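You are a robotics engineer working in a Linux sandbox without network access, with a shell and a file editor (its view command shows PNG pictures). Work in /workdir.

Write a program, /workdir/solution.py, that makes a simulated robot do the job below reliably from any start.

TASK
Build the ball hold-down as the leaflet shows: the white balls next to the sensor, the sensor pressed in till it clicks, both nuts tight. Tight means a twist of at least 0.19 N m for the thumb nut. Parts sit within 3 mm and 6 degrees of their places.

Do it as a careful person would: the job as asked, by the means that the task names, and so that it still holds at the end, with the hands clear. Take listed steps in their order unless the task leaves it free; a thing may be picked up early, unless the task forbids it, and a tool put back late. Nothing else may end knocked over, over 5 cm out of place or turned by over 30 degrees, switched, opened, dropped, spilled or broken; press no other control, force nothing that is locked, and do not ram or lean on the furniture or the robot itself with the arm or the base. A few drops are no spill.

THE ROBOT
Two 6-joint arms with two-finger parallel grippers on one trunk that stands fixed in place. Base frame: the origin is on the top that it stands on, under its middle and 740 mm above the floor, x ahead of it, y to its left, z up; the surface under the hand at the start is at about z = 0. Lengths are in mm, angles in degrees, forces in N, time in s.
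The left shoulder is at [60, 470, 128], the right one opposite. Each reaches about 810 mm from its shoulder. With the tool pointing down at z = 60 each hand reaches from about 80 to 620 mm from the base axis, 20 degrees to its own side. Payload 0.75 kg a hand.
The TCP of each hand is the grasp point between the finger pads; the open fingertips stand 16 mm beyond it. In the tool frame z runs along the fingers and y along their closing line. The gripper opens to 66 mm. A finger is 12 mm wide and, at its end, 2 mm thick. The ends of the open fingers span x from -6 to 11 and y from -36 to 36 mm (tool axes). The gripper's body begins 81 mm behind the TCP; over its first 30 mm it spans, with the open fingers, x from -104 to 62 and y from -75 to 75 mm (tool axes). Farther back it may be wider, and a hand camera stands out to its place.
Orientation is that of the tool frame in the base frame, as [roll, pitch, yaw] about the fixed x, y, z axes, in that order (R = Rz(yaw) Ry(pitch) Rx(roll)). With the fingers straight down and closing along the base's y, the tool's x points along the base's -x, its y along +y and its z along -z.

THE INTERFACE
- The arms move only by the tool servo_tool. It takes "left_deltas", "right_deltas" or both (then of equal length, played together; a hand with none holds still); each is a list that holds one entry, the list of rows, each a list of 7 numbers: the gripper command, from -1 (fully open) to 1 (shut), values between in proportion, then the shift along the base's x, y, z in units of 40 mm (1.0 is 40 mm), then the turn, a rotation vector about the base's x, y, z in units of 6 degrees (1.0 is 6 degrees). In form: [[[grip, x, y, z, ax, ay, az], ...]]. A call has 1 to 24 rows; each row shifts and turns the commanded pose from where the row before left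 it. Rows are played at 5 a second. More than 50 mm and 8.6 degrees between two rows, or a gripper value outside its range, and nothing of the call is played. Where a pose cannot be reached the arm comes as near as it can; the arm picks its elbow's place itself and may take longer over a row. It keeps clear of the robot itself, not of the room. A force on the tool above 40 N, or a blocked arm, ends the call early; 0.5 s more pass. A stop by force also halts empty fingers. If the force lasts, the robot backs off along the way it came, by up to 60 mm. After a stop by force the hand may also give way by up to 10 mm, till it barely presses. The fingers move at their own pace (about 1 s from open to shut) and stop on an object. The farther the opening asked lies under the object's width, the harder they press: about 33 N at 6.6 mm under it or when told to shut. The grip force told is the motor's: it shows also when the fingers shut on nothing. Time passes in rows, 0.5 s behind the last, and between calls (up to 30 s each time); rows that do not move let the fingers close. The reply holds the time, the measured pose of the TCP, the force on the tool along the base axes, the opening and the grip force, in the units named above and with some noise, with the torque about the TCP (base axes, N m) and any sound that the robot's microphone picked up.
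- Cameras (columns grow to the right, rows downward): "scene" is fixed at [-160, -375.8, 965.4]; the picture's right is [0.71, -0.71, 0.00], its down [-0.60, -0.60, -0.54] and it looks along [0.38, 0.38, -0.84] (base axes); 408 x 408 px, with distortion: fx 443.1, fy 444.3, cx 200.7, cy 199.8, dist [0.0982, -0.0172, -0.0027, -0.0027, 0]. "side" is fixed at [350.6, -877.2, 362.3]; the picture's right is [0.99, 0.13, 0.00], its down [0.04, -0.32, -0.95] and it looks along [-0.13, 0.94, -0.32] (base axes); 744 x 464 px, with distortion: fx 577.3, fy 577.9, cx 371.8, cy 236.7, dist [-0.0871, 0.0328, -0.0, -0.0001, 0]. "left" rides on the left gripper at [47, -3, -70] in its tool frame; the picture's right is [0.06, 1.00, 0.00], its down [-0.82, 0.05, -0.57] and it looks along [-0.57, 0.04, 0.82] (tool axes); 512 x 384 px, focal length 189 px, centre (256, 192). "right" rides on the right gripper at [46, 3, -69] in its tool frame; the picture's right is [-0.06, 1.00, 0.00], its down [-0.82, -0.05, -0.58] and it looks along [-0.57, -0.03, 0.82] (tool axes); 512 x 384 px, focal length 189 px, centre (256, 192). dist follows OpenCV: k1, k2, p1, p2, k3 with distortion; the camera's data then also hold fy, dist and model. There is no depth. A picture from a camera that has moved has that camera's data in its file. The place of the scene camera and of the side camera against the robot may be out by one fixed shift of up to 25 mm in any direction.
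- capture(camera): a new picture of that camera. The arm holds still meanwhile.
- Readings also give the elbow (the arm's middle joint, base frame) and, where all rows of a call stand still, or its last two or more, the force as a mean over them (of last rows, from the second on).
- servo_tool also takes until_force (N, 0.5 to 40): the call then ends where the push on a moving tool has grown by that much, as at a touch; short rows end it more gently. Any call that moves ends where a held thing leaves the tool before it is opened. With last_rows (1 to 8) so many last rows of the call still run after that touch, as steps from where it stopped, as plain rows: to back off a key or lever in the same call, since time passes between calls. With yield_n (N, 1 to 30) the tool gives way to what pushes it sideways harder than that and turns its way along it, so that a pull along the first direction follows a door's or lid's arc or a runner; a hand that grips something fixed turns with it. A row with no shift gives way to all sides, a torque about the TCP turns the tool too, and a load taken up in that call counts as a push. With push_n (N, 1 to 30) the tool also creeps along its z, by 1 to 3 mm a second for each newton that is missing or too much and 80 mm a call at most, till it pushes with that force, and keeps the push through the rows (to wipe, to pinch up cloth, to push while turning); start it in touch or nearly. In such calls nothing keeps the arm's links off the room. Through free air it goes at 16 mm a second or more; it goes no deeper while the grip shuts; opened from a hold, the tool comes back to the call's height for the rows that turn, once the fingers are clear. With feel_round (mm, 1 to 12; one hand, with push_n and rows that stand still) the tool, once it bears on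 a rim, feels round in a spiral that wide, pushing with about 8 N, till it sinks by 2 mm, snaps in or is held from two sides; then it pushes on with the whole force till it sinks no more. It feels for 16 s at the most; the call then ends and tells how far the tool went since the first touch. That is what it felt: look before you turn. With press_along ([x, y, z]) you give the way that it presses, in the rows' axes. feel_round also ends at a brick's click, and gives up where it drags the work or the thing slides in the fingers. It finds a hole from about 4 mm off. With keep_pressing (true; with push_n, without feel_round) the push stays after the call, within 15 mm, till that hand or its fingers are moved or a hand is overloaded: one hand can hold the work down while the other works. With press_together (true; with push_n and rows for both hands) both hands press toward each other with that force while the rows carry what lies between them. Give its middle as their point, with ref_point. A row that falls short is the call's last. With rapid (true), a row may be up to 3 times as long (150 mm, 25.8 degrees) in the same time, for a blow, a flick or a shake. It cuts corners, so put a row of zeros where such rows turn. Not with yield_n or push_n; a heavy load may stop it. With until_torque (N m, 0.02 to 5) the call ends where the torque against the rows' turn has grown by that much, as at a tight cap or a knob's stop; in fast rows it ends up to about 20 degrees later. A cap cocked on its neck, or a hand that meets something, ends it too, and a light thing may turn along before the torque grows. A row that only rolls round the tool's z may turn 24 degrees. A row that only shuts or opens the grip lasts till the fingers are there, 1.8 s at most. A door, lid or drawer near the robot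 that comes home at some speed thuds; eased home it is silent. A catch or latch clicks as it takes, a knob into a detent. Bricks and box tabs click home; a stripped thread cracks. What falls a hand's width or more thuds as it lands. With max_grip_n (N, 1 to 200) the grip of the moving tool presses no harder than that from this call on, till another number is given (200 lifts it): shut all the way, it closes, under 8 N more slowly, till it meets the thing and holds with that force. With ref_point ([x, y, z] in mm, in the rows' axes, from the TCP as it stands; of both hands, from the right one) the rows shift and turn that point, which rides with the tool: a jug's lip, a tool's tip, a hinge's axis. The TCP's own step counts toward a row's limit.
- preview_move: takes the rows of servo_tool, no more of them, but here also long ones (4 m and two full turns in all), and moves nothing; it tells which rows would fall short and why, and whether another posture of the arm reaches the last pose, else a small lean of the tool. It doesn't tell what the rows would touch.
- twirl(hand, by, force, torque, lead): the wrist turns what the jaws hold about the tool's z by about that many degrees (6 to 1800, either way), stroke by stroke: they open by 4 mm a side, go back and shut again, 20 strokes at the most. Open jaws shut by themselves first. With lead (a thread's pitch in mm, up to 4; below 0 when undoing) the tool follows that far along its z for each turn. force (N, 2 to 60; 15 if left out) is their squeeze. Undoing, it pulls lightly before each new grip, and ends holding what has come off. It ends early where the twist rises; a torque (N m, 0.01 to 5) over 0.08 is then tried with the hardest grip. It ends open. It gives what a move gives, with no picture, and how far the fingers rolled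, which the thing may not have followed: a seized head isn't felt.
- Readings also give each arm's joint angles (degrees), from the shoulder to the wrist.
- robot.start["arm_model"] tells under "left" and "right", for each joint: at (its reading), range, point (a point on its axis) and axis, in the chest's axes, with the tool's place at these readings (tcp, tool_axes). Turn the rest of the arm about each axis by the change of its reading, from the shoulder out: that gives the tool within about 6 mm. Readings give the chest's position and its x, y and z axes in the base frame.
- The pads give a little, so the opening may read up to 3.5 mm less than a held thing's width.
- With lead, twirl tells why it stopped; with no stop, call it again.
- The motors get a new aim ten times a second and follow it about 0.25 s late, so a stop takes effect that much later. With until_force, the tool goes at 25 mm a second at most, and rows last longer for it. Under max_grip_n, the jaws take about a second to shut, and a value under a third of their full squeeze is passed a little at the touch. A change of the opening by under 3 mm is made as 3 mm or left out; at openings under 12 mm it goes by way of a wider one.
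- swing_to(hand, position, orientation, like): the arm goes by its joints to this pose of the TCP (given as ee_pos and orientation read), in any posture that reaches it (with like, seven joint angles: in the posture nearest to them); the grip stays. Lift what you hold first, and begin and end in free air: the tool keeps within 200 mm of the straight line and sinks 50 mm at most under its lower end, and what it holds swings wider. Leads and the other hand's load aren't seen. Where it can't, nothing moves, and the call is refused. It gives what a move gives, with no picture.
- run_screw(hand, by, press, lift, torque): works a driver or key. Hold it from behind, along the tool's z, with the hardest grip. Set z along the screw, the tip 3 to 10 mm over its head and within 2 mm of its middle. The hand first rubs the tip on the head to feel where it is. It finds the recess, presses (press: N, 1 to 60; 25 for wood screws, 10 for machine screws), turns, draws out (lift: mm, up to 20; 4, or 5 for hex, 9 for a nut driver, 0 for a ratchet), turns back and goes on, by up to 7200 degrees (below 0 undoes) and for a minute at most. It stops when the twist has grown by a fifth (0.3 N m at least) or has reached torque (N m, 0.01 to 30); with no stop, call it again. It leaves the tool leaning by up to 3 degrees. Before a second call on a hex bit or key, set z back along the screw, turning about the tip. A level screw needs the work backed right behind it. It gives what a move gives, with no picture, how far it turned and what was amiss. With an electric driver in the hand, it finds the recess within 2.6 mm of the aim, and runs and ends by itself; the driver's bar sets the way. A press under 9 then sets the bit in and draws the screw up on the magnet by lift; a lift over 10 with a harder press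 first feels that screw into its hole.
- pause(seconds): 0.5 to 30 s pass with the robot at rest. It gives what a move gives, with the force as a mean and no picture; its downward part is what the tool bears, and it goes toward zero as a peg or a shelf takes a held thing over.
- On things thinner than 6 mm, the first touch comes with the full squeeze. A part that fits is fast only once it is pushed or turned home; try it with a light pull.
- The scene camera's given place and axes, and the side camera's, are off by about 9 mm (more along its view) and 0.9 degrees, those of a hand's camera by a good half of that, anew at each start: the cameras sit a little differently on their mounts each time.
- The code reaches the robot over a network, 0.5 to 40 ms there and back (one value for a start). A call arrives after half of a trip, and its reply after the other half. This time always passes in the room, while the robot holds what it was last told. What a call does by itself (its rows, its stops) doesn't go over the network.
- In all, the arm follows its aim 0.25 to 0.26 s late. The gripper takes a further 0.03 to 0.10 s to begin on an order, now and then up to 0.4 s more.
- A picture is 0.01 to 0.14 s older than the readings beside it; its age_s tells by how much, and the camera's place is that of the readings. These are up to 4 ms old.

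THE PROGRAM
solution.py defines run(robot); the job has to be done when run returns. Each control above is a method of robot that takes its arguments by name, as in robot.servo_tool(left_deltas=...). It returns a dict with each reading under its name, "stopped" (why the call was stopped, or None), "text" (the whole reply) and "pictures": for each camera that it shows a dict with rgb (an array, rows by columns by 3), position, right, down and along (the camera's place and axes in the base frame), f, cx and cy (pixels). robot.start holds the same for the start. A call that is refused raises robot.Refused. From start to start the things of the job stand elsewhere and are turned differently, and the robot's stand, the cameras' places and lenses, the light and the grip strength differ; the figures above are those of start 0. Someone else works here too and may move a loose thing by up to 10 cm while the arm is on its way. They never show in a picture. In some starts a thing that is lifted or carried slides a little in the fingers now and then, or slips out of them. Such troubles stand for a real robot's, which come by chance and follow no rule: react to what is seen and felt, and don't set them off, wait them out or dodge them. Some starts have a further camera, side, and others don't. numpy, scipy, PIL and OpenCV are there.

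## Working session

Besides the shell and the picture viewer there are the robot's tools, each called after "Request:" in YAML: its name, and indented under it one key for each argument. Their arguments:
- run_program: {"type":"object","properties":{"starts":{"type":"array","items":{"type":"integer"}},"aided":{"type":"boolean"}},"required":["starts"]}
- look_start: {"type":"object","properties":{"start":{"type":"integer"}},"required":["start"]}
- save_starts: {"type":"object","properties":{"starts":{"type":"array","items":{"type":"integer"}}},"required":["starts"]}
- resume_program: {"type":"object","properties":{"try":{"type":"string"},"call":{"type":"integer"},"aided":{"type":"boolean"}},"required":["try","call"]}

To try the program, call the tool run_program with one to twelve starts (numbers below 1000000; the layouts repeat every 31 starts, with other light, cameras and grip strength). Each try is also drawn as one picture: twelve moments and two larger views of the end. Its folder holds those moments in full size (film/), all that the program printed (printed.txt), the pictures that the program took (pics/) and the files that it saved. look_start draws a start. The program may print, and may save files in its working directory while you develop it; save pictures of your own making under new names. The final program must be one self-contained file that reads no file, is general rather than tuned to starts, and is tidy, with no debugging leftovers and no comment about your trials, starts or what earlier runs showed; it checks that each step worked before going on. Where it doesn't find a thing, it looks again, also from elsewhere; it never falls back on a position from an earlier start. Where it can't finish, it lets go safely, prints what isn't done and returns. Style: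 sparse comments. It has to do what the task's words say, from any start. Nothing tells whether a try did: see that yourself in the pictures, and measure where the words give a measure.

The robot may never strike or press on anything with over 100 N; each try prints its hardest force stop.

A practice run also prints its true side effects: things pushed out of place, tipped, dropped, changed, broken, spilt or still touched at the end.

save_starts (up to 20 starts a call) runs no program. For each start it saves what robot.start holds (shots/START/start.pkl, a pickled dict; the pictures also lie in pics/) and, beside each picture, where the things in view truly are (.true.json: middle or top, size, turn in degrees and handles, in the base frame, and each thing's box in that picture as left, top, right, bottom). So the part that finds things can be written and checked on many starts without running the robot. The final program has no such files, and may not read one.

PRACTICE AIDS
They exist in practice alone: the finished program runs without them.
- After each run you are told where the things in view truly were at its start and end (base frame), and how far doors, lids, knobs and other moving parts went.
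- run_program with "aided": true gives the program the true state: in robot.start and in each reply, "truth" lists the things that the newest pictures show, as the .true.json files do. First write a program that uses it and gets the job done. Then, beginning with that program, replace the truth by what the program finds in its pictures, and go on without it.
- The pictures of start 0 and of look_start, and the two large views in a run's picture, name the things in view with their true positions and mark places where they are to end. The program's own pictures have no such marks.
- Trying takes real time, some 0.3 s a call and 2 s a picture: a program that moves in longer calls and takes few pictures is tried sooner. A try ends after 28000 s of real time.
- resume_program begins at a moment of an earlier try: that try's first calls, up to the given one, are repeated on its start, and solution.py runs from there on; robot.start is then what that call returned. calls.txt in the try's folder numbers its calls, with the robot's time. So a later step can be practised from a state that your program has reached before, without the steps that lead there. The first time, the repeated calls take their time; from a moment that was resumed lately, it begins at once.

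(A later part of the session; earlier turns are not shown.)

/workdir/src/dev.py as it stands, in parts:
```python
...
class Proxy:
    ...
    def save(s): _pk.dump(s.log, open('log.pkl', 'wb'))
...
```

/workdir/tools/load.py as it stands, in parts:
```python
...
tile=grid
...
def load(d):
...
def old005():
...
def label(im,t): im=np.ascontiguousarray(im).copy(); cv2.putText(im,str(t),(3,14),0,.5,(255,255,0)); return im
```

```bash
cd /workdir && cat src/m2_view.py src/m3_parts.py
```

```text
# ---------------------------------------------------------------- pictures

FINGER_SHAPE = np.array([[-3, -.5, 17], [10, -.5, 17], [-3, 3.5, 17], [10, 3.5, 17],
                         [-18, 1, -66], [20, 1, -52], [-18, 56, -66], [20, 46, -52]], float)
PIXELS = lattice(np.arange(4, 512, 6), np.arange(4, 384, 6))


@dataclass
class Frame:
    """A place and a yaw on the table."""
    origin: np.ndarray
    yaw: float = 0.

    def world(self, local):
        return self.origin + np.asarray(local, float) @ turn(2, self.yaw).T

    def local(self, world):
        return (world - self.origin) @ turn(2, self.yaw)

    def moved(self, x):
        return Frame(self.origin + [x[0], x[1], 0], self.yaw + x[2])

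    def facing(self, yaw):
        return Frame(self.origin, yaw + wrap(2 * (self.yaw - yaw)) / 2)


class View:
    """A picture from a hand's camera, placed by its arm's calibration.

    Against the table's grey, light is the brightness, red the excess of red over blue, warm that as a share.
    """

    def __init__(self, picture, arm, reading):
        self.rgb = np.ascontiguousarray(picture["rgb"])
        self.f = picture["f"]
        self.centre = np.array([picture["cx"], picture["cy"]]) - .5
        self.arm, self.reading, self.width = arm, reading, arm.width
        self.place()
        spots = PIXELS[self.open_at(PIXELS) & (self.ray(PIXELS)[:, 2] < -.6)].astype(int)
        colours = self.rgb[spots[:, 1], spots[:, 0]] + 1.
        tint = np.log(colours[:, 0] / colours[:, 2])
        greys = colours[abs(tint - np.median(tint)) < .2]
        red, green, blue = cv2.split((self.rgb / np.percentile(greys, 45, axis=0)).astype(np.float32))
        self.light = .3 * red + .59 * green + .11 * blue
        self.red = red - blue
        self.warm = self.red / (red + blue + .15)

    def place(self):
        self.tool = p, R = self.arm.fk(self.reading + self.arm.offset)
        self.C, self.R = p + R @ self.arm.mount[0], R @ self.arm.mount[1]
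        hidden = np.zeros(self.rgb.shape[:2], np.uint8)
        for side in (-1, 1):
            finger = (FINGER_SHAPE + [0, self.width / 2, 0]) * [1, side, 1]
            outline = self.project(p + finger @ R.T)
            cv2.fillConvexPoly(hidden, cv2.convexHull(outline[np.isfinite(outline[:, 0])].astype(np.int32)), 1)
            u = int(np.clip(outline[0, 0] + 110 * side, 0, hidden.shape[1]))
            hidden[195:, slice(0, u) if side < 0 else slice(u, None)] = 1
        self.free = cv2.dilate(hidden, np.ones((7, 7), np.uint8)) == 0

    def project(self, X, camera=None):
        C, R = camera or (self.C, self.R)
        q = (X - C) @ R
        return np.where(q[..., 2:] > 10, self.centre + self.f * q[..., :2] / np.maximum(q[..., 2:], 10), np.nan)

    def ray(self, uv):
        uv = np.asarray(uv, float)
        d = np.concatenate([(uv - self.centre) / self.f, np.ones(uv.shape[:-1] + (1,))], -1) @ self.R.T
        return d / norm(d)[..., None]

    def ground(self, uv, z):
        d = self.ray(uv)
        return self.C + d * (z - self.C[2]) / np.minimum(d[..., 2:], -1e-3)

    def open_at(self, uv):
        u, v = np.moveaxis(np.rint(np.nan_to_num(uv, nan=-1).clip(-1, 9999)).astype(int), -1, 0)
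        rows, columns = self.free.shape
        inside = (u > 1) & (v > 1) & (u < columns - 2) & (v < rows - 2)
        return inside & self.free[np.clip(v, 0, rows - 1), np.clip(u, 0, columns - 1)]

    def sees(self, X):
        return self.open_at(self.project(X))

    def slant(self, X):
        return norm(X[..., :2] - self.C[:2]) / (self.C[2] - X[..., 2])

    def read(self, image, X):
        return sample(image, np.nan_to_num(self.project(X)))

    def chart(self, image, X):
        """The picture laid on a grid of points, and which of these are in sight."""
        uv = np.nan_to_num(self.project(X), nan=-9).clip(-9, 9999).astype(np.float32)
        return cv2.remap(image, uv[..., 0], uv[..., 1], cv2.INTER_LINEAR), self.open_at(uv)


def grid(x, y, z, step):
    xs, ys = np.arange(*x, step), np.arange(*y, step)
    return lattice(xs, ys, [z]).reshape(len(xs), len(ys), 3)


def sample(image, uv, order=1):
    return map_coordinates(image, [uv[..., 1], uv[..., 0]], order=order, mode="nearest", prefilter=False)


def blur(image, sigma):
    return cv2.GaussianBlur(image, (0, 0), sigma)


def find_edges(image, uv, normals, span):
    """How far along each normal the image falls most steeply, and by how much."""
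    s = np.arange(-span - 1, span + 1.01, .25)
    values = sample(image, uv[:, None] + s[:, None] * normals[:, None], 3)
    fall = values[:, :-4] - values[:, 4:]
    rows, best = np.arange(len(uv)), fall.argmax(1)
    k = np.clip(best, 1, fall.shape[1] - 2)
    a, b, c = fall[rows, k - 1], fall[rows, k], fall[rows, k + 1]
    return s[k + 2] + .25 * np.clip(.5 * (a - c) / (a - 2 * b + c - 1e-9), -1, 1), np.where(best == k, b, 0)


def hull_walk(uv):
    """Evenly spaced places round the hull of some points: two corners, the share of each, the normal."""
    valid = np.flatnonzero(np.isfinite(uv[:, 0]))
    if len(valid) < 3:
        return np.zeros(0, int), np.zeros(0, int), np.zeros((0, 1)), np.zeros((0, 2))
    first = valid[cv2.convexHull(uv[valid].astype(np.float32), returnPoints=False)[:, 0]]
    second = np.roll(first, -1)
    sides = uv[second] - uv[first]
    lengths = norm(sides) + 1e-9
    ends = np.cumsum(lengths)
    marks = np.arange(.5, ends[-1], min(2.5, ends[-1] / 24 + 1e-3))
    k = np.searchsorted(ends, marks)
    normals = sides[k, ::-1] * [1, -1] / lengths[k, None]
    return first[k], second[k], 1 - ((ends[k] - marks) / lengths[k])[:, None], normals


@dataclass
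class Fit:
    x: np.ndarray
    spread: np.ndarray
    matched: np.ndarray
    seen: np.ndarray
    total: np.ndarray

    @property
    def support(self):
        return self.matched.sum() / max(self.seen.sum(), 1)

    @property
    def exposure(self):
        return self.seen.sum() / max(self.total.sum(), 1)


def fit_outlines(view, shape, features, prior, spans, usable=None):
    """Fits convex outlines to edges. shape(x) gives each outline's points in the picture, and
    features for each an image that is higher inside it and the least fall that counts as an edge."""
    prior = np.array(prior, float)
    x = np.zeros(len(prior))
    for span in spans:
        outlines = shape(x)
        nudged = [shape(x + 1e-3 * step) for step in np.diag(prior)]
        gaps, slopes, strong, owner, total = [], [], [], [], []
        for i, (corners, (image, least)) in enumerate(zip(outlines, features)):
            a, b, t, n = hull_walk(corners)
            uv = corners[a] * (1 - t) + corners[b] * t
            keep = view.open_at(uv) & (True if usable is None else usable(uv))
            total.append(len(uv))
            a, b, t, n, uv = a[keep], b[keep], t[keep], n[keep], uv[keep]
            gap, fall = find_edges(image, uv, n, span)
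            gaps.append(gap)
            strong.append(fall > least)
            owner.append(np.full(len(uv), i))
            slopes.append(np.array([((o[i][a] * (1 - t) + o[i][b] * t - uv) * n).sum(1) for o in nudged]).T * 1e3)
        gaps, strong, owner = np.concatenate(gaps), np.concatenate(strong), np.concatenate(owner)
        J, step = np.nan_to_num(np.vstack(slopes)), np.zeros(len(x))
        for scale in np.geomspace(span, max(.3, span / 6), 6):
            w = strong / (1 + ((gaps - J @ step) / scale) ** 2) / max(.3, span / 6) ** 2
            information = J.T * w @ J + np.eye(len(x))
            step = np.linalg.solve(information, J.T @ (w * gaps) - x / prior)
        x = x + step * prior
    matched = strong & (abs(gaps - J @ step) < .8)
    return Fit(x, np.linalg.inv(information) * np.outer(prior, prior), np.bincount(owner, matched, len(total)),
               np.bincount(owner, minlength=len(total)), np.array(total))


def best_match(chart, X, pattern, yaws):
    """The score and frame with which a pattern of weights lies best on a chart."""
    best = 0., None
    for yaw in yaws:
        score = cv2.filter2D(chart, -1, pattern(yaw), borderType=cv2.BORDER_CONSTANT)
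        cell = np.unravel_index(score.argmax(), score.shape)
        if score[cell] > best[0]:
            best = score[cell], Frame(X[cell].copy(), yaw)
    return best


def weights(parts):
    size = int(round(np.sqrt(len(parts[0][0]))))
    return sum(mask * weight / mask.sum() for mask, weight in parts).reshape(size, size).astype(np.float32)


def rectangle(half_length, half_width, z=0.):
    t = np.linspace(-1, 1, 9)
    return np.vstack([lattice(t * half_length, [-half_width, half_width], [z]),
                      lattice([-half_length, half_length], t[1:-1] * half_width, [z])])


# ---------------------------------------------------------------- the carrier and the leaflet

PLATE_TOP, STUD_TOP = 26., 61.
HOLES = lattice([-54, 0, 54], [-27, 27], [0])
STUDS = lattice([-94, 94], [0], [0])
SOCKET = np.array([128., 0., 0.])
PLATE = [rectangle(106, 53)] + [hole + ring(16.1, 0, 48) for hole in HOLES]
CHART_STEP = 4


@lru_cache(maxsize=None)
def plate_pattern(yaw):
    reach = np.arange(-132, 133, CHART_STEP)
    X = lattice(reach, reach, [0]) @ turn(2, yaw)
    beyond = np.maximum(abs(X[:, 0]) - 106, abs(X[:, 1]) - 53)
    hole = norm(X[:, None] - HOLES).min(1)
    return weights([((beyond < -2) & (hole > 21), 1.), ((hole < 16) & (hole > 11), -.4),
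                    ((beyond > 2) & (beyond < 12), -.6)])


def spot_plate(view):
    """Searches a picture for the carrier. Gives a score and a rough frame, either way round."""
    X = grid((-20, 600), (-420, 420), PLATE_TOP, CHART_STEP)
    light, seen = view.chart(blur(view.light, 1), X)
    seen &= view.slant(X) < 1.6
    return best_match(np.clip(np.log(light + .05), -.1, .35) * seen, X, plate_pattern, np.arange(0, 180, 4) * DEG)


def plate_sighting(view, carrier):
    """The camera's pose against the empty carrier, with the weight that it deserves."""
    C, R = carrier.local(view.C), turn(2, -carrier.yaw) @ view.R

    def camera(x):
        axes = R @ exp_rot(x[3:])
        return axes @ R.T @ C + x[:3], axes

    fit = fit_outlines(view, lambda x: [view.project(part, camera(x)) for part in PLATE],
                       [(view.light, .06)] + [(-view.light, .06)] * 6, [20] * 3 + [.1] * 3, (7, 4, 2.5, 1.5))
    if fit.support < .7 or fit.exposure < .35 or fit.matched[1:].sum() < 60:
        return None
    spread = fit.spread + np.diag([.35] * 3 + [.002] * 3) ** 2
    return view, *camera(fit.x), np.linalg.cholesky(np.linalg.inv(spread))


def toward_bracket(carrier, views):
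    """The carrier's frame, turned so that its x points to the black bracket."""
    patch = lattice([114, 120, 136, 142], [-13, 13], [0])
    shades = []
    for frame in (carrier, carrier.moved([0, 0, np.pi])):
        seen = [np.median(v.read(v.light, frame.world(patch))) for v in views if v.sees(frame.world(patch)).all()]
        shades.append(np.median(seen) if seen else .65)
    return carrier.moved([0, 0, np.pi * (shades[1] < shades[0])])


def calibrate(arms, sightings, carrier):
    """Fits the joints' offsets, the cameras' mounts and the carrier's place. Gives each sighting's misfit."""
    prior = np.r_[np.tile([1.2 * DEG] + [.6 * DEG] * 2 + [2 * DEG] * 3 + [5] * 3 + [.4 * DEG] * 3, len(arms)), 50, 50, .2]
    C, R, weight = (np.array([s[i] for s in sightings]) for i in (1, 2, 3))
    readings = np.array([s[0].reading for s in sightings])

    def misfit(x):
        x = x * prior
        frame, error = carrier.moved(x[-3:]), np.zeros((len(sightings), 6))
        for arm, y in zip(arms, x[:-3].reshape(-1, 12)):
            own = np.array([s[0].arm is arm for s in sightings])
            if own.any():
                p, T = arm.fk(readings[own] + y[:6])
                axes = turn(2, -frame.yaw) @ T @ arm.drawn_mount[1] @ exp_rot(y[9:])
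                place = frame.local(p + T @ (arm.drawn_mount[0] + y[6:9]))
                error[own] = np.c_[place - np.einsum("nij,nj->ni", axes @ flip(R[own]), C[own]),
                                   log_rot(flip(R[own]) @ axes)]
        return np.einsum("nij,ni->nj", weight, error)

    x = least_squares(lambda x: np.r_[misfit(x).ravel(), x], np.zeros(len(prior))).x
    x = least_squares(lambda x: np.r_[misfit(x).ravel(), x], x, loss="soft_l1", f_scale=1.5, max_nfev=15).x
    for arm, y in zip(arms, (x * prior)[:-3].reshape(-1, 12)):
        arm.recalibrate(y)
    return carrier.moved((x * prior)[-3:]), np.sqrt((misfit(x) ** 2).mean(1))


def leaflet_pattern(yaw):
    reach = np.arange(-264, 265, CHART_STEP)
    x, y, _ = (lattice(reach, reach, [0]) @ turn(2, yaw)).T
    y = abs(y)
    return weights([((x > 0) & (x < 24) & (y < 210), 1.), ((x < 0) & (x > -24) & (y < 210), -.85),
                    ((x > 0) & (x < 24) & (y > 215) & (y < 260), -.15)])


def spot_leaflet(views, carrier):
    """The middle and yaw of the leaflet's foot."""
    X = grid((330, 720), (-440, 440), 0, CHART_STEP)
    white, count = np.zeros(X.shape[:2], np.float32), np.zeros(X.shape[:2], np.float32)
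    aside = (abs(carrier.local(X)[..., :2]) > [125, 72]).any(-1)
    for view in views:
        light, seen = view.chart(view.light, X)
        seen &= aside & (view.slant(X) < 2.2)
        white += seen * np.clip((light - 1.25) / .2, -1, 1)
        count += seen
    return best_match(white / np.maximum(count, 1), X, leaflet_pattern, np.arange(-24, 25, 2) * DEG)[1]


# ---------------------------------------------------------------- the parts

BALL_RADIUS, TRAY_TOP, ON_TRAY = 12.5, 12., 23.
BALLS = ("steel", "white")
NEEDED = {"cup": 6, "steel": 4, "white": 2, "sensor": 1, "cover": 1, "nut": 2}


def drum(radius, bottom, top):
    return np.vstack([ring(radius, bottom, 48), ring(radius, top, 48)])


# Outlines in each part's own frame: z up as it is built in, the origin where it is gripped.
OUTLINES = {"cup": [drum(19.85, -5, 5), ring(12.9, 5, 48)],
            "nut": [ring(12.85, 7, 48), ring(3, 7, 24)],
            "sensor": [drum(12.9, -9.8, 9.8)],
            "cover": [lattice([-29.5, 29.5], [-6, 6], [-12, 12])]}
NOSE = drum(9.5, -28, -10)
HEIGHT = {"cup": 17., "nut": 7., "sensor": 28., "cover": 15., "steel": BALL_RADIUS, "white": BALL_RADIUS}
LYING = turn(1, -np.pi / 2)


@dataclass(eq=False)
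class Thing:
    """A part with its pose. A sensor that lies has its nose along its yaw."""
    kind: str
    p: np.ndarray
    R: np.ndarray
    score: float = 0.
    trust: int = 1
    seen_from: float = np.inf

    @property
    def upright(self):
        return self.R[2, 2] > .9

    @property
    def yaw(self):
        axis = self.R[:, 0] if self.upright else -self.R[:, 2]
        return np.arctan2(axis[1], axis[0])

    def world(self, local):
        return self.p + np.asarray(local, float) @ self.R.T

    def placed(self, frame):
        return Thing(self.kind, frame.world(self.p), turn(2, frame.yaw) @ self.R)

    def posts(self):
        if self.kind == "cover":
            return [(p, 9, p[2] + 12) for p in self.world(lattice([-24, -12, 0, 12, 24], [0], [0]))]
        if self.kind == "sensor" and not self.upright:
            return [(self.p, 16, 26), (self.world([0, 0, -19]), 12, 22)]
        radius, above = {"cup": (20, 5), "nut": (13, 7), "sensor": (13, 10)}.get(self.kind, (12.5, 12.5))
        return [(self.p, radius, self.p[2] + above)]


def outline_of(view, kind, p, R):
    if kind in BALLS:
        d = p - view.C
        shrink = BALL_RADIUS ** 2 / (d @ d)
        across = np.linalg.svd(d[None])[2][[1, 2, 0]]
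        return [view.project(p - shrink * d + ring(BALL_RADIUS * np.sqrt(1 - shrink), 0, 48) @ across)]
    return [view.project(p + outline @ R.T) for outline in OUTLINES[kind]]


def features_of(view, kind):
    """For each of a part's outlines, an image that is higher inside it and the least fall at its edge."""
    if kind == "cup":
        return [(-view.red, .05), (view.red, .05)]
    if kind == "nut":
        return [(view.red, .05), (-view.light, .04)]
    if kind == "sensor":
        return [(view.red, .1)]
    if kind == "white":
        return [(view.light, .1)]
    if kind == "steel":
        return [(-np.minimum(view.light, 1.1) - view.warm, .04)]
    return [(-view.light, .08)]


def outside_of(corners, margin=1.5):
    """A test for the pixels that lie clear of the hull of these ones."""
    hull = cv2.convexHull(np.nan_to_num(corners).astype(np.float32))
    return lambda uv: np.array([cv2.pointPolygonTest(hull, tuple(p), True) < -margin for p in uv.tolist()], bool)


def fit_thing(view, thing, posed, prior, spans):
    """The thing as posed(x) fits it to the picture, and that fit."""
    nose_first = thing.kind == "sensor" and (view.C - thing.p) @ thing.R[:, 2] < 0
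    fit = fit_outlines(view, lambda x: outline_of(view, thing.kind, *posed(x)), features_of(view, thing.kind),
                       prior, spans, outside_of(view.project(thing.world(NOSE))) if nose_first else None)
    p, R = posed(fit.x)
    return Thing(thing.kind, p, R, fit.support, seen_from=norm(p - view.C)), fit


def fit_standing(view, thing, spans=(6, 4, 2.5, 1.5), height=.01):
    return fit_thing(view, thing, lambda x: (thing.p + x[:3], turn(2, x[3]) @ thing.R), [6, 6, height, .3], spans)


def peaks(chart, X, least, apart):
    top = (chart > least) & (chart == cv2.dilate(chart, np.ones((apart, apart), np.uint8)))
    return X[top][np.argsort(-chart[top])]


def disc(radius, step):
    r = np.arange(-int(radius / step), int(radius / step) + 1) * step
    return (np.hypot(r[:, None], r) <= radius).astype(np.uint8)


def facing_ring(view, p, radius):
    across = np.linalg.svd((p - view.C)[None])[2][[1, 2, 0]]
    return p + ring(radius, 0, 24) @ across


def looks_like(view, thing):
    """Checks the colours inside a fitted outline."""
    def round_it(image, *radii):
        return np.concatenate([view.read(image, facing_ring(view, thing.p, r)) for r in radii])

    light, warm = round_it(view.light, 4, 7, 9), round_it(view.warm, 4, 7, 9)
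    if thing.kind == "cup":
        return np.percentile(view.read(view.warm, thing.world(ring(16.5, 5))), 75) < -.2
    if thing.kind == "white":
        outside = np.median(round_it(view.light, 16))
        return np.percentile(light, 15) > 1.25 * outside and abs(np.median(warm)) < .13
    if thing.kind == "steel":
        rim, outside = np.percentile(round_it(view.light, 9.5, 10.5), 35), np.median(round_it(view.light, 17))
        gleam = round_it(view.light, 0, 1.5, 3, 4.5, 6).max()
        return .2 < rim < .85 * outside and gleam > 1.5 * rim and abs(np.median(warm)) < .13 and light.mean() < 1.3 and outside > .6
    if thing.kind == "nut":
        face, hole = thing.world(ring(8, 7)), view.read(view.light, thing.world(ring(1, 7))).min()
        return np.percentile(view.read(view.warm, face), 25) > .2 and hole < .9 * np.median(view.read(view.light, face))
    if thing.kind == "sensor":
        yellow = (warm > .45) & (light > 1.05)
        return yellow.mean() > .45 and np.median(light[yellow]) > 1.15
    pane = thing.world(rectangle(60, 34, -12))
    pane = view.read(view.light, pane[view.sees(pane)])
    bar = view.read(view.light, thing.world(lattice([-20, -10, 0, 10, 20], [-4, 0, 4], [-6, 0, 6])))
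    return np.percentile(bar, 60) < .6 and len(pane) > 8 and np.percentile(pane, 30) > .7


def sensor_guesses(view, p):
    """A yellow body at p: standing, or lying with the nose where the picture is not bare table."""
    rough = blur(abs(view.light - cv2.medianBlur(np.clip(view.light * 90, 0, 255).astype(np.uint8), 31) / np.float32(90)), 1)
    rough *= view.warm < .25
    nose = lattice([-5, 0, 5], [-6, -3, 0, 3, 6], [-24, -21, -18, -15])
    lying = [Thing("sensor", p, turn(2, yaw) @ LYING) for yaw in np.arange(0, 360, 10) * DEG]
    best = max(lying, key=lambda thing: view.read(rough, thing.world(nose)).mean())
    return [best, Thing("sensor", view.ground(view.project(p), HEIGHT["sensor"]), np.eye(3))]


def guesses(view, usable):
    """Rough poses of what might be parts, and points on the tray."""
    step, reach = 2., min(1.25 * view.C[2], 420)
    X = grid(view.C[0] + [-reach, reach] * np.ones(2), view.C[1] + [-reach, reach] * np.ones(2), 13, step)
    (light, seen), (warm, _) = view.chart(view.light, X), view.chart(view.warm, X)
    seen &= (view.slant(X) < 1.25) & usable(X)

    def spread(chart, size):
        return blur((chart * seen).astype(np.float32), size / step) / (blur(seen.astype(np.float32), size / step) + .02)

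    def at_height(p, z):
        return view.ground(view.project(p), z)

    r = norm(lattice(*[np.arange(-28, 29, step)] * 2))
    rim = weights([((r > 14) & (r < 20), 1.), (r < 11, -.6), ((r > 22) & (r < 28), -.4)])
    blue = cv2.filter2D(np.clip(-view.chart(view.red, X)[0], 0, .8) * seen, -1, rim) * (spread(warm, 10) < -.15)
    found = [Thing("cup", at_height(p, 22) - 5 * UP, np.eye(3)) for p in peaks(blue, X, .1, 11)]
    found += [Thing("white", p, np.eye(3)) for p in
              peaks((spread(light * (abs(warm) < .15), 6) - spread(light, 20)) * seen, X, .2, 9)]
    gleam = (spread(light, 1.5) - spread(light, 6)) * (spread(np.minimum(light, 1), 7) < .95 * spread(np.minimum(light, 1.2), 25))
    found += [Thing("steel", p, np.eye(3)) for p in peaks(gleam * seen * (abs(spread(warm, 3)) < .15), X, .05, 5)]

    brown = cv2.morphologyEx(((warm > .2) & seen).astype(np.uint8), cv2.MORPH_OPEN, disc(3, step))
    tray = cv2.morphologyEx(cv2.morphologyEx(brown, cv2.MORPH_CLOSE, disc(16, step)), cv2.MORPH_OPEN, disc(27, step))
    tray |= brown & cv2.dilate(tray, disc(11, step))
    for p in peaks((spread(warm, 7) - .7 * spread(warm, 22)) * seen, X, .12, 7):
        found += [Thing("nut", at_height(p, 12) - 5 * UP, np.eye(3))]
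        if view.read(view.warm, facing_ring(view, p, 5)).mean() > .45:
            found += sensor_guesses(view, p)

    dark = cv2.morphologyEx(((light < .55) & (abs(warm) < .2) & seen).astype(np.uint8), cv2.MORPH_CLOSE, disc(4, step))
    dark = cv2.morphologyEx(dark, cv2.MORPH_OPEN, disc(3, step))
    count, labels = cv2.connectedComponents(dark)
    for points in (X[labels == i][:, :2] for i in range(1, count)):
        if 450 < len(points) * step ** 2 < 3200:
            middle, sides, angle = cv2.minAreaRect(points.astype(np.float32))
            if 50 < max(sides) < 100:
                found.append(Thing("cover", at_height(at(middle, 13), 15), turn(2, (angle + 90 * (sides[1] > sides[0])) * DEG)))
    return found, X[::3, ::3][tray[::3, ::3] > 0]


def on_tray(view, ball, tray):
    p = view.ground(view.project(ball.p), ON_TRAY)
    brown = view.read(view.warm, at(p, TRAY_TOP) + ring(19)) > .2
    return (norm((tray - p)[:, :2]) < 40).any() and brown.mean() > .4


def detect(view, usable):
    """The loose parts in a picture, and points on the tray."""
    rough, tray = guesses(view, usable)
    things = []
    for guess in rough:
        thing, fit = fit_standing(view, guess)
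        if thing.kind in BALLS and on_tray(view, thing, tray):
            thing, fit = fit_standing(view, Thing(thing.kind, view.ground(view.project(thing.p), ON_TRAY), thing.R))
        if fit.exposure > .55 and fit.support > .6 and looks_like(view, thing):
            things.append(thing)
    kept = []
    for thing in sorted(things, key=lambda t: t.score + (t.kind == "sensor"), reverse=True):
        apart = [norm(view.ground(view.project(X), thing.p[2]) - thing.p) for k in kept
                 for X in ([k.p, k.world([0, 0, -19])] if k.kind == "sensor" else [k.p])]
        if min(apart, default=99) > 16:
            kept.append(thing)
    return kept, tray
```

```bash
cd /workdir && cat src/m4_plan.py src/m5_setup.py src/dev.py src/x1.py src/x2.py tools/ck.py tools/load.py; ls runs tools
```

```text
# ---------------------------------------------------------------- keeping clear

LEAFLET_HALF_WIDTH, LEAFLET_SLOPE = 225., .3


def gripper_cloud(opening):
    points = []
    for depth in (0, 6, 13, 22, 32, 44, 58, 76):
        for y in np.linspace(opening / 2, opening / 2 + 2.5 + .5 * depth, 2 if depth < 30 else 4):
            for x in np.linspace(-4 - .17 * depth, 9 + .2 * depth, 2 if depth < 13 else 3):
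                points += [[x, y, FINGERTIP - depth], [x, -y, FINGERTIP - depth]]
    camera = lattice([40, 62], [-22, 0, 22], [-80, -62])
    body = lattice(np.linspace(-104, 62, 7), np.linspace(-75, 75, 7), [-81])
    back = lattice(np.linspace(-120, 62, 6), [-70, -25, 25, 70], [-120, -155])
    back = back[(abs(back[:, 1]) > 50) | (back[:, 0] < -100) | (back[:, 0] > 50)]
    return np.vstack([points, camera, body, back, ring(45, -215, 8)])


def post_distance(X, xy, radius, top):
    return np.hypot(np.maximum(norm(X[..., :2] - xy[:2]) - radius, 0), np.maximum(X[..., 2] - top, 0))


def block_distance(X, frame, half_length, half_width, top):
    flat = np.maximum(abs(frame.local(X)[..., :2]) - [half_length, half_width], 0)
    return np.hypot(norm(flat), np.maximum(X[..., 2] - top, 0))


def trunk_distance(X):
    lean = np.clip(X[..., 2] - 130, 0, None) * .3
    pole = np.hypot(X[..., 0] + lean, X[..., 1]) - 24
    posts = (0, 53, 46), (0, 42, 112), (470, 80, 150), (-470, 80, 150)
    return np.min([pole] + [post_distance(X, np.array([60 * (y != 0), y]), r, top) for y, r, top in posts], axis=0)


def leaflet_distance(X, leaflet):
    x, y, z = np.moveaxis(leaflet.local(X), -1, 0)
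    gaps = np.stack([(LEAFLET_SLOPE * z - x) * .95, abs(y) - LEAFLET_HALF_WIDTH, z - 380], -1)
    return np.where((gaps > 0).any(-1), norm(np.maximum(gaps, 0)), gaps.max(-1))


class Room:
    """What stands on the table, as far as it is known."""

    def __init__(self):
        self.leaflet = Frame(np.array([400., 0., 0.]), 0.)
        self.carrier = None
        self.tray = np.zeros((0, 3))
        self.things = []
        self.fitted = []

    def distance(self, X, ignore=()):
        """The least distance from each set of points (the last axis but one) to anything."""
        flat = X.reshape(-1, 3)
        d = np.minimum(trunk_distance(flat), leaflet_distance(flat, self.leaflet))
        low = flat[:, 2] < 110
        near = flat[low]
        if len(near):
            gaps = [d[low]] + [near[:, 2]] * ("table" not in ignore)
            posts = [post for thing in self.things if thing not in ignore for post in thing.posts()]
            if self.carrier and "plate" not in ignore:
                gaps.append(block_distance(near, self.carrier, 106, 53, PLATE_TOP))
                gaps.append(block_distance(near, Frame(self.carrier.world(SOCKET), self.carrier.yaw), 19, 17, PLATE_TOP))
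            if self.carrier and "studs" not in ignore:
                posts += [(stud, r, top) for stud in self.carrier.world(STUDS) for r, top in ((8, 39), (3, STUD_TOP))]
            if "fitted" not in ignore:
                posts += [post for thing in self.fitted for post in thing.placed(self.carrier).posts()]
            if len(self.tray) and "tray" not in ignore:
                aside = cKDTree(self.tray[:, :2]).query(near[:, :2], distance_upper_bound=60)[0]
                gaps.append(np.hypot(np.maximum(aside - 4, 0), np.maximum(near[:, 2] - TRAY_TOP, 0)))
            lower, upper = near.min(0)[:2] - 60, near.max(0)[:2] + 60
            gaps += [post_distance(near, *post) for post in posts if ((post[0][:2] > lower) & (post[0][:2] < upper)).all()]
            d[low] = np.min(gaps, axis=0)
        return d.reshape(X.shape[:-1]).min(-1)

    def clearance(self, arm, q, cloud, ignore=()):
        """How near the arm comes to anything. What is ignored is so only for the fingertips."""
        p, R = arm.fk(q)
        X = p[..., None, :] + cloud @ flip(R)
        wrist = p - arm.hand * R[..., 2]
        elbow = arm.shoulder + arm.upper * (turn(2, q[..., 0]) @ turn(1, q[..., 1] + arm.crank))[..., 2]
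        forearm = wrist[..., None, :] + np.linspace(0, .6, 5)[:, None] * (elbow - wrist)[..., None, :]
        tips = cloud[:, 2] > -30
        return np.minimum(np.minimum(self.distance(X[..., tips, :], ignore), self.distance(X[..., ~tips, :]) - 3),
                          self.distance(forearm) - 40)

    def route(self, arm, goal, cloud, margin=22.):
        """A path through the joints' space that lifts or draws in as much as it needs to."""
        t = np.linspace(0, 1, 33)[:, None]
        ends = self.clearance(arm, np.array([arm.q, goal]), cloud)
        wanted = np.minimum(margin, np.minimum(ends[0] - 2 + 100 * t[:, 0], ends[1] - 2 + 100 * (1 - t[:, 0])))
        best = -np.inf, None
        for shoulder, elbow in ((0, 0), (-5, 0), (-10, 0), (-18, 5), (-25, 25), (-32, 15), (-40, 45), (-15, -10)):
            bump = np.clip(np.minimum(t, 1 - t) * 4, 0, 1)
            progress = np.clip((t - .12) / .76, 0, 1) if shoulder else t
            lift = np.array([0, shoulder, elbow, 0, -(shoulder + elbow) / 2, 0]) * DEG
            path = arm.meant + progress * (goal - arm.meant) + np.sin(bump * np.pi / 2) * lift
            span = np.sort([arm.q, goal], axis=0)
            path = np.clip(path, np.minimum(arm.limits[:, 0] + arm.offset, span[0]),
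                           np.maximum(arm.limits[:, 1] + arm.offset, span[1]))
            shortfall = (self.clearance(arm, path, cloud) - wanted).min()
            if shortfall > best[0]:
                best = shortfall, path
            if shortfall >= 0:
                break
        if best[0] < 6 - margin:
            raise Trouble("no clear way for the %s arm" % arm.name)
        return best[1]

    def open_table(self, view):
        """A test for the places where this view can show loose parts."""
        def usable(X):
            C, local = self.leaflet.local(view.C), self.leaflet.local(X)
            ahead, behind = LEAFLET_SLOPE * C[2] - C[0], local[..., 0] - LEAFLET_SLOPE * local[..., 2] + 8
            share = ahead / np.maximum(ahead + behind, 1)
            screened = (behind > 0) & (abs(C[1] + share * (local[..., 1] - C[1])) < LEAFLET_HALF_WIDTH)
            covered = np.zeros(X.shape[:-1], bool)
            for z in (0, PLATE_TOP):
                x, y, _ = np.moveaxis(self.carrier.local(view.C + (X - view.C) * (view.C[2] - z) / (view.C[2] - X[..., 2:])), -1, 0)
                covered |= ((abs(x) < 112) & (abs(y) < 59)) | ((abs(x - 128) < 23) & (abs(y) < 23))
            bases = np.min([norm(X[..., :2] - [60, y]) - 75 for y in (-470, 470)] + [norm(X[..., :2]) - 58], axis=0)
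            on_table = (X[..., 0] > -110) & (X[..., 0] < 680) & (abs(X[..., 1]) < 640)
            return on_table & ~screened & ~covered & (bases > 0)
        return usable


    def update(self, view):
        """Brings the loose parts in line with a picture."""
        usable = self.open_table(view)
        found, tray = detect(view, usable)

        def plain(X):
            return view.sees(X) & (view.slant(X) < 1.1) & usable(X)

        def apart(a, b):
            return norm(view.ground(view.project(b.p), a.p[2]) - a.p) if a.kind == b.kind else np.inf

        self.tray = np.vstack([self.tray[~plain(self.tray)], tray[plain(tray)]])
        for known in list(self.things):
            match = min(found, key=lambda thing: apart(known, thing), default=None)
            if match and apart(known, match) < 18:
                found.remove(match)
                known.trust = min(known.trust + 1, 3)
                if match.seen_from < 1.3 * known.seen_from or apart(known, match) > 8:
                    known.p, known.R, known.seen_from = match.p, match.R, match.seen_from
            elif plain(known.p + ring(20)).all():
                known.trust -= 1
                if known.trust <= 0:
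                    self.things.remove(known)
        self.things += found

# ---------------------------------------------------------------- getting to know the place

class Bench:
    """The two arms and what they have seen."""

    def __init__(self, robot):
        self.arms = [Arm(robot, "left"), Arm(robot, "right")]
        self.room = Room()
        self.busy = None

    def home(self, arm):
        p = np.array([270., 450 * arm.side, 260.])
        return arm.ik(p, attitude(-arm.side * np.pi / 2))

    def travel(self, arm, goal, load=None):
        if self.busy not in (None, arm):
            self.travel(self.busy, self.home(self.busy))
        self.busy = arm
        cloud = gripper_cloud(arm.opening)
        cloud = cloud if load is None else np.vstack([cloud, load])
        for _ in range(3):
            if arm.follow(arm.paced(self.room.route(arm, goal, cloud))):
                return
        raise Trouble("the %s arm is blocked" % arm.name)

    def look_from(self, arm, q):
        self.travel(arm, q)
        return arm.capture()

    def survey(self, arm, x=270.):
        views = []
        for y in (450, 310, 170, 40):
            q = arm.ik(np.array([x, y * arm.side, 260.]), attitude(-arm.side * np.pi / 2))
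            if arm.allowed(q):
                views.append(self.look_from(arm, q))
        return views

    def viewpoints(self, arm, target, distances, count):
        """Poses that look at the target and differ from each other as much as they can."""
        yaw, tilt, side, distance = lattice(np.arange(-90, 91, 30), [-15, 5, 25], [-18, 0, 18], distances).T
        R = attitude(arm.bearing(target) + yaw * DEG, tilt * DEG, side * DEG)
        offset = arm.mount[0] + distance[:, None] * [-.12, 0, 1]
        q = arm.ik(target - np.einsum("nij,nj->ni", R, offset), R)
        q = q[arm.allowed(q)]
        q = q[self.room.clearance(arm, q, gripper_cloud(OPEN)) > 45]
        chosen = []
        while len(chosen) < min(count, len(q)):
            spread = norm((q[:, None] - np.array(chosen or [q.mean(0)])) * [1, 2, 1.5, 1.5, 1.5, .6])
            chosen.append(q[spread.min(1).argmax()])
        return sorted(chosen, key=lambda q: q[5] * arm.side)

    def find_carrier(self, views):
        score, carrier = max(map(spot_plate, views), key=lambda found: found[0])
        if score < .1:
            raise Trouble("the carrier is not in sight")
        return carrier

    def set_up(self):
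        left, right = self.arms
        self.travel(left, self.home(left))
        views = self.survey(right) + self.survey(left)
        carrier = self.room.carrier = self.find_carrier(views)
        foot = max(self.room.leaflet.origin[0], carrier.world(rectangle(106, 53))[:, 0].max() + 20)
        self.room.leaflet = Frame(np.array([foot, 0., 0.]))
        for arm in self.arms:
            views += [self.look_from(arm, q) for q in self.viewpoints(arm, carrier.origin, [200, 290], 7)]
        frames = [spot_plate(view)[1] for view in views]
        sightings = [frame and plate_sighting(view, frame.facing(carrier.yaw)) for view, frame in zip(views, frames)]
        carrier, misfit = calibrate(self.arms, [s for s in sightings if s], carrier)
        print("cal", len(misfit), np.percentile(misfit, [50, 90, 100]))  #dev
        for view in views:
            view.place()
        self.room.carrier = toward_bracket(carrier, views)
        self.room.leaflet = spot_leaflet(views, carrier)
        for view in views:
            self.room.update(view)

# ================================================================ dev harness
import pickle as _pk, time as _time, traceback as _tb
np.set_printoptions(suppress=True, linewidth=200, precision=1)
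def _pack(r):
    r = dict(r); r.pop('text', None) if len(r.get('text', '')) < 0 else None
    r['pictures'] = {k: {**p, 'rgb': cv2.imencode('.png', p['rgb'])[1]} for k, p in (r.get('pictures') or {}).items()}
    return r
class Proxy:
    def __init__(s, robot):
        global mark; mark = s.mark
        s._r = robot; s.start = robot.start; s.Refused = robot.Refused; s.log = [('start', {}, _pack(robot.start))]; s.n = 0; s.truth = robot.start.get('truth')
    def __getattr__(s, name):
        if name.startswith('_'): raise AttributeError(name)
        def call(**k):
            r = getattr(s._r, name)(**k); s.n += 1; s.log.append((name, k, _pack(r)))
            if r.get('truth'): s.truth = r['truth']
            return r
        return call
    def mark(s, tag, **k): s.log.append(('mark', dict(tag=tag, n=s.n, **k), {}))
    def save(s): _pk.dump(s.log, open('log.pkl', 'wb'))
def dump_state(b):
    th = lambda t: dict(vars(t)); fr = lambda f: (f.origin, f.yaw)
    return _pk.loads(_pk.dumps(dict(arms=[{k: v for k, v in vars(a).items() if k not in ('robot', 'reply')} for a in b.arms], busy=b.busy and b.busy.name, held=b.held and th(b.held),
        leaflet=fr(b.room.leaflet), carrier=fr(b.room.carrier), tray=b.room.tray, things=[th(t) for t in b.room.things], fitted=[th(t) for t in b.room.fitted])))
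def load_state(robot, s):
    b = Job.__new__(Job); b.arms = []; b.room = Room()
    for d in s['arms']:
        a = Arm.__new__(Arm); vars(a).update(d); a.robot = robot; b.arms.append(a)
    b.busy = {a.name: a for a in b.arms}.get(s['busy']); b.held = s['held'] and Thing(**s['held'])
    b.room.leaflet = Frame(*s['leaflet']); b.room.carrier = Frame(*s['carrier']); b.room.tray = s['tray']
    b.room.things = [Thing(**t) for t in s['things']]; b.room.fitted = [Thing(**t) for t in s['fitted']]
    return b
def run(robot):
    robot = Proxy(robot)
    try:
        b = Job(robot); b.set_up(); robot.mark('state', state=dump_state(b)); b.cups(); b.balls(); robot.mark('state', state=dump_state(b))
    except Exception: _tb.print_exc()
    finally: robot.save()
def run(robot):
    robot = Proxy(robot)
    rng = np.random.default_rng(1)
    try:
        b = Job(robot); a = b.arms[0]; b.travel(b.arms[1], b.home(b.arms[1]))
        p0 = np.array([300., 20, 110]); b.room.leaflet = Frame(np.array([500., 0, 0])); R = attitude(a.bearing(p0)); b.travel(a, a.ik(p0, R))
        tip = np.array([0, 0, 30.])
        def step(dq, lead, gain=1., centre=False):
            band = a.by_load(FRICTION, a.q)
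            slack = np.where(abs(dq) > .03 * DEG, np.sign(dq) * band * lead, 0 * a.slack if centre else a.slack)
            a.send([a.q + a.slack] + [a.q + gain * dq + slack] * 2); a.slack = slack
        for name, lead, gain, centre in (('cur', 1, 1, False), ('centre', 1, 1, True), ('c.6', .6, .7, True), ('n.6', .6, .7, False), ('c0', 0, 1, True)):
            E = []; D = []
            for i in range(7):
                p = p0 + np.r_[rng.normal(0, 15, 2), 0]; a.line(p + 30 * UP, R); a.line(p, R); T = p + R @ tip; e = [norm((a.point(tip) - T)[:2])]
                for k in range(4):
                    if e[-1] > .3: step(a.swung(a.q, tip, T) - a.q, lead, gain, centre)
                    e.append(norm((a.point(tip) - T)[:2]))
                E.append(e); before = a.point(tip)
                if i % 2: a.line(a.pose()[0] - 5 * UP, pace=2.5)
                else:
                    q = a.q.copy(); q[1] += 5 / 520; a.follow(a.paced(np.array([a.q, a.swung(q, tip, before)]), 2.5))
                D.append(a.point(tip) - before)
            D = np.array(D)
            print(name, ' '.join('%.2f' % x for x in np.sqrt(np.mean(np.square(E), 0))), '| shoulder', norm(D[::2, :2]), D[::2, 2], 'line', norm(D[1::2, :2]), D[1::2, 2])
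    except Exception: _tb.print_exc()
    finally: robot.save()
# usage: ck.py RUN [index of mark with a state, default last] -> src/ck.py
import sys,pickle,base64,zlib
L=pickle.load(open(f'/workdir/runs/{sys.argv[1]}/log.pkl','rb')); M=[k for n,k,_ in L if n=='mark' and 'state' in k]
k=M[int(sys.argv[2]) if len(sys.argv)>2 else -1]
open('/workdir/src/ck.py','w').write('import base64, zlib\nSTATE = _pk.loads(zlib.decompress(base64.b64decode(%r)))\nCALL0 = %d\n'%(base64.b64encode(zlib.compress(pickle.dumps(k['state']))).decode(),k['n']))
print([(m['tag'],m.get('kind'),m['n']) for m in M],'-> call',k['n'])
from common import *
tile=grid
import time
exec(''.join(open(f).read() for f in sorted(glob.glob('/workdir/src/m[0-9]_*.py'))))
mark=lambda *a,**k:None
dump_state=lambda b:None
np.set_printoptions(suppress=True,linewidth=220,precision=2)
def unpack(r):
    r=dict(r); r['pictures']={k:{**p,'rgb':cv2.imdecode(p['rgb'],1)} for k,p in r.get('pictures',{}).items()}; return r
class R_: pass
def load(d):
    L=pickle.load(open(f'/workdir/runs/{d}/log.pkl','rb')); r=R_(); r.start=unpack(L[0][2]); r.log=L
    r.arms={h:Arm(r,h) for h in('left','right')}; r.views=[a.view_of(r.start['pictures'][h]) for h,a in r.arms.items()]; r.truth={}; n=0
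    for v in r.views: v.moved=np.zeros(6); v.age=0; v.n=0
    for name,k,rep in L:
        if name not in('start','mark'): n+=1
        for t in rep.get('truth') or []: r.truth[(t['name'],tuple(t['centre']))]=t
        if name=='capture':
            if k['camera'] in r.arms:
                a=r.arms[k['camera']]; p=unpack(rep)['pictures'][a.name]; v=a.view_of(p); v.moved=v.reading-(a.q-a.offset); v.age=p['age_s']; v.n=n; v.truth=rep.get('truth'); r.views.append(v)
        elif 'clock' in rep:
            for a in r.arms.values(): a.note(rep)
    r.truth=list(r.truth.values())
    c=[t for t in r.truth if t['name']=='ball carrier']
    if c: c=c[0]; yaw=c['yaw']*DEG; r.carrier=Frame(at(np.array(c['centre'])-19.5*turn(2,yaw)[:,0],26),yaw)
    return r
def runs(p): return sorted((os.path.basename(d) for d in glob.glob(f'/workdir/runs/{p}*')),key=lambda d:(d[:3],int(d.split('start')[1].split('_')[0])))
def calibrated(d):
    f=f'/workdir/v/cal_{d}.pkl'
    if os.path.exists(f): x,fr=pickle.load(open(f,'rb')); r=load(d); [a.recalibrate(y) for a,y in zip(r.arms.values(),x)]; r.found=Frame(*fr)
    else:
        r=load(d); S=[]
        for v in r.views[:24]:
            sc,fr=spot_plate(v); si=fr and plate_sighting(v,fr.facing(r.carrier.yaw))
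            if si: S.append(si)
        r.found,mis=calibrate(list(r.arms.values()),S,r.carrier); print(d,mis.round(1),r.found.origin-r.carrier.origin)
        pickle.dump(([np.r_[a.offset,a.mount[0]-a.drawn_mount[0],log_rot(a.drawn_mount[1].T@a.mount[1])] for a in r.arms.values()],(r.found.origin,r.found.yaw)),open(f,'wb'))
    for v in r.views: v.place()
    return r
def old005():
    L=pickle.load(open('/workdir/runs/005_start0/log.pkl','rb')); r=R_(); r.start=start(0); r.arms={h:Arm(r,h) for h in('left','right')}; V={}; S=[]
    r.carrier=Frame(np.array([332,59.5,26.]),-90*DEG)
    for e in L:
        if e['kind']=='cap' and e['h'] in r.arms:
            a=r.arms[e['h']]; a.note(e['r']); v=V[e['n']]=a.view_of(e['pictures'][e['h']]); sc,fr=spot_plate(v); si=fr and plate_sighting(v,fr.facing(r.carrier.yaw))
            if si: S.append(si)
    r.found,mis=calibrate(list(r.arms.values()),S,r.carrier)
    for v in V.values(): v.place()
    r.V=V; return r
def overlay(v,outl,c,half=45,s=4,img=None):
    u=v.project(c); x0,y0=int(u[0])-half,int(u[1])-half
    im=v.rgb if img is None else np.dstack([np.clip(img,0,255).astype(np.uint8)]*3)
    im=cv2.warpAffine(im,np.array([[s,0,-x0*s],[0,s,-y0*s]],float),(2*half*s,2*half*s),flags=cv2.INTER_CUBIC); im=np.clip(im*1.25,0,255).astype(np.uint8)
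    for o in outl:
        a,b,t,n=hull_walk(o)
        for p in ((o[a]*(1-t)+o[b]*t)-[x0,y0])*s: cv2.circle(im,(int(round(p[0])),int(round(p[1]))),1,(255,0,0),-1)
    return im
def loaded(d):
    """a run with its calibration as the program had it"""
    r=load(d); s=[k['state'] for n,k,_ in r.log if n=='mark' and k['tag']=='state'][0]
    for a,x in zip(r.arms.values(),s['arms']): a.q=a.q-a.offset+x['offset']; a.offset=x['offset']; a.mount=x['mount']
    for v in r.views: v.place()
    r.state=s; r.found=Frame(*s['carrier']); r.V={v.n:v for v in r.views}; return r
def label(im,t): im=np.ascontiguousarray(im).copy(); cv2.putText(im,str(t),(3,14),0,.5,(255,255,0)); return im
runs:
003_start0
004_start0
005_start0
006_start1
006_start13
006_start17
006_start4
007_start21
007_start6
008_start0
008_start12
008_start14
008_start2
008_start20
008_start21
008_start24
008_start25
008_start26
008_start27
008_start5
008_start6
009_start0
009_start13
009_start5
010_start0
011_start0
012_start0
012_start13
013_start0
013_start13
013_start29
013_start5
014_start13
014_start29

tools:
a.py
an3.py
an4.py
an5.py
an6.py
an7.py
cal.py
ck.py
common.py
det.py
e2.py
e3.py
e4.py
explib.py
fake.py
fr.py
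geo1.py
geo2.py
joints.py
kin.py
load.py
plans.py
t.py
vis.py
wm.py
```

```bash
cd /workdir && ls start0/pics v | head -80; ls runs/014_start13 runs/014_start13/film; cat tools/common.py; cat runs/014_start13/printed.txt | tail -30; cat shots/13/pics/*scene*.true.json | python -c "
import sys,json
d=json.load(sys.stdin)
for t in (d if isinstance(d,list) else d['things']): print(t)"
```

```text
start0/pics:
000_left.json
000_left.png
000_right.json
000_right.png
000_scene.json
000_scene.png
000_side.json
000_side.png

v:
a.png
a0.png
a1.png
a2.png
a3.png
cal006.pkl
cal_008_start0.pkl
cal_008_start12.pkl
cal_008_start14.pkl
cal_008_start2.pkl
cal_008_start20.pkl
cal_008_start21.pkl
cal_008_start24.pkl
cal_008_start25.pkl
cal_008_start26.pkl
cal_008_start27.pkl
cal_008_start5.pkl
cal_008_start6.pkl
obs006.pkl
poses005.pkl
s008.pkl
scenes0.png
scenes1.png
scenes2.png
sides.png
runs/014_start13:
calls.txt
film
film.png
log.pkl
pics
printed.txt
solution.py

runs/014_start13/film:
00_0s.png
01_20s.png
02_44s.png
03_65s.png
04_103s.png
05_127s.png
06_153s.png
07_183s.png
08_215s.png
09_255s.png
10_300s.png
11_346s.png
import pickle, json, numpy as np, cv2, glob, os
def start(n): return pickle.load(open(f'/workdir/shots/{n}/start.pkl','rb'))
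def truth(n):
    out={}
    for f in sorted(glob.glob(f'/workdir/shots/{n}/pics/*.true.json')):
        for t in json.load(open(f))['things']:
            out[(t['name'],tuple(t['centre']))]=t
    return list(out.values())
def save(name,rgb,s=1,interp=cv2.INTER_CUBIC):
    if s!=1: rgb=cv2.resize(rgb,None,fx=s,fy=s,interpolation=interp)
    cv2.imwrite('/workdir/v/'+name,cv2.cvtColor(np.ascontiguousarray(rgb),cv2.COLOR_RGB2BGR))
def grid(ims,n):
    h=max(i.shape[0] for i in ims); w=max(i.shape[1] for i in ims)
    rows=(len(ims)+n-1)//n
    G=np.zeros((rows*h,n*w,3),np.uint8)
    for k,i in enumerate(ims):
        if i.ndim==2: i=np.dstack([i]*3)
        G[k//n*h:k//n*h+i.shape[0],k%n*w:k%n*w+i.shape[1]]=i
    return G
cal 21 [1.3 1.7 1.9]
  in [-0.3  0.4  7.8] [ -0.3   0.5 -10.7] [-0.2 -1.3 10.5]
  in [-0.3  0.4  6.2] [  0.2   0.4 -10.9] [0.5 2.3 7.8]
  in [-0.2 -0.2  6.3] [  0.2  -0.6 -10.3] [-2.3  3.4 10.3]
  in [-0.8  0.2  4.4] [ 0.6 -1.  -2.2] [-3.4  5.9 15.8]
  in [-0.6  0.7  6.4] [ 0.3 -0.4 -7.9] [-1.   0.9 13.2]
  in [ 1.  -0.   6.2] [ 0.3 -0.3 -9.3] [-0.8  2.5 11.8]
  in [0.8 0.2 7.5] [-0.1 -0.3 -9.6] [-0.2  4.9 12.6]
  at [ 0.3 -0.1  1.4]
  at [-0.9  0.4  2.6]
  at [1.7 1.4 4.2]
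  at [ 0.8 -0.6  1.5]
  at [-0.   1.1  0.3]
  at [ 0.3 -0.4  0.9]
{'name': 'ball carrier', 'centre': [260.0, 45.0, 31.0], 'size': [251.0, 106.0, 61.0], 'yaw': -90.0, 'tilt': 0, 'foot_top_z': [0.0, 61.0], 'box': [169, 151, 256, 189]}
{'name': 'ball cup', 'centre': [124.0, 37.0, 11.0], 'size': [40.0, 40.0, 22.0], 'yaw': -167.0, 'tilt': 0, 'foot_top_z': [0.0, 22.0], 'box': [208, 209, 222, 223]}
{'name': 'ball cup', 'centre': [261.0, 264.0, 11.0], 'size': [40.0, 40.0, 22.0], 'yaw': -23.0, 'tilt': 0, 'foot_top_z': [0.0, 22.0], 'box': [131, 162, 145, 176]}
{'name': 'ball cup', 'centre': [369.0, 176.0, 11.0], 'size': [40.0, 40.0, 22.0], 'yaw': 147.0, 'tilt': 0, 'foot_top_z': [0.0, 22.0], 'box': [162, 128, 176, 141]}
{'name': 'ball cup', 'centre': [69.0, 152.0, 11.0], 'size': [40.0, 40.0, 22.0], 'yaw': -33.0, 'tilt': 0, 'foot_top_z': [0.0, 22.0], 'box': [167, 227, 182, 242]}
{'name': 'ball cup', 'centre': [145.0, 241.0, 11.0], 'size': [40.0, 40.0, 22.0], 'yaw': 18.0, 'tilt': 0, 'foot_top_z': [0.0, 22.0], 'box': [137, 201, 151, 215]}
{'name': 'ball cup', 'centre': [258.0, 348.0, 11.0], 'size': [40.0, 40.0, 22.0], 'yaw': -23.0, 'tilt': 0, 'foot_top_z': [0.0, 22.0], 'box': [102, 163, 116, 176]}
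{'name': 'steel ball', 'centre': [209.0, -196.0, 25.0], 'size': [25.0, 25.0, 25.0], 'yaw': -135.0, 'tilt': 0, 'foot_top_z': [12.0, 37.0], 'box': [293, 182, 302, 191]}
{'name': 'steel ball', 'centre': [99.0, -104.0, 13.0], 'size': [25.0, 25.0, 25.0], 'yaw': -56.0, 'tilt': 0, 'foot_top_z': [0.0, 25.0], 'box': [261, 221, 269, 229]}
{'name': 'steel ball', 'centre': [205.0, -265.0, 25.0], 'size': [25.0, 25.0, 25.0], 'yaw': 16.0, 'tilt': 0, 'foot_top_z': [12.0, 37.0], 'box': [317, 184, 327, 192]}
{'name': 'steel ball', 'centre': [50.0, -175.0, 13.0], 'size': [25.0, 25.0, 25.0], 'yaw': -48.0, 'tilt': 0, 'foot_top_z': [0.0, 25.0], 'box': [286, 238, 295, 247]}
{'name': 'nylon ball', 'centre': [152.0, -65.0, 13.0], 'size': [25.0, 25.0, 25.0], 'yaw': 74.0, 'tilt': 0, 'foot_top_z': [0.0, 25.0], 'box': [246, 202, 255, 211]}
{'name': 'nylon ball', 'centre': [117.0, -216.0, 13.0], 'size': [25.0, 25.0, 25.0], 'yaw': -40.0, 'tilt': 0, 'foot_top_z': [0.0, 25.0], 'box': [300, 215, 310, 224]}
{'name': 'ball cover', 'centre': [392.0, 418.0, 14.0], 'size': [212.0, 84.0, 27.0], 'yaw': -65.0, 'tilt': 0, 'foot_top_z': [0.0, 27.0], 'box': [50, 113, 125, 137]}
{'name': 'thumb nut', 'centre': [401.0, 17.0, 7.0], 'size': [26.0, 26.0, 14.0], 'yaw': -162.0, 'tilt': 0, 'foot_top_z': [0.0, 14.0], 'box': [218, 121, 226, 130]}
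{'name': 'thumb nut', 'centre': [320.0, -259.0, 7.0], 'size': [26.0, 26.0, 14.0], 'yaw': 88.0, 'tilt': 0, 'foot_top_z': [0.0, 14.0], 'box': [312, 146, 321, 156]}
```

View /workdir/start0/pics/000_scene.png

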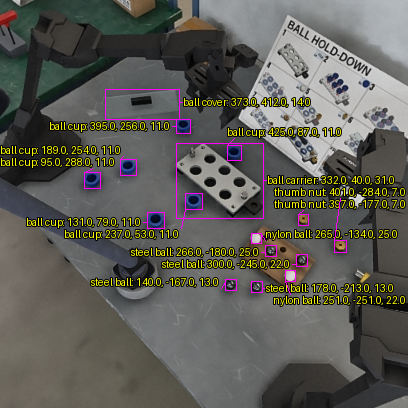

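```bash
cd /workdir/tools && cat > a.py <<'E'
from load import *
r=old005()
print(list(r.V))
ims=[label(cv2.resize(v.rgb,None,fx=.6,fy=.6,interpolation=cv2.INTER_AREA),n) for n,v in r.V.items()]
save('a.png',tile(ims,5))
E
python a.py; cat ../runs/014_start13/calls.txt | tail -3
```

```text
[3, 5, 7, 9, 11, 13, 15, 17, 19, 21, 24, 28, 32, 35, 38, 42, 46, 50, 54, 58, 61, 66, 70, 74, 78, 82, 86, 89, 92, 96, 100, 104, 107, 109, 111, 113, 115, 117, 120, 122, 124]
233 344.6 s servo_tool
234 345.9 s servo_tool
235 345.9 s capture
```

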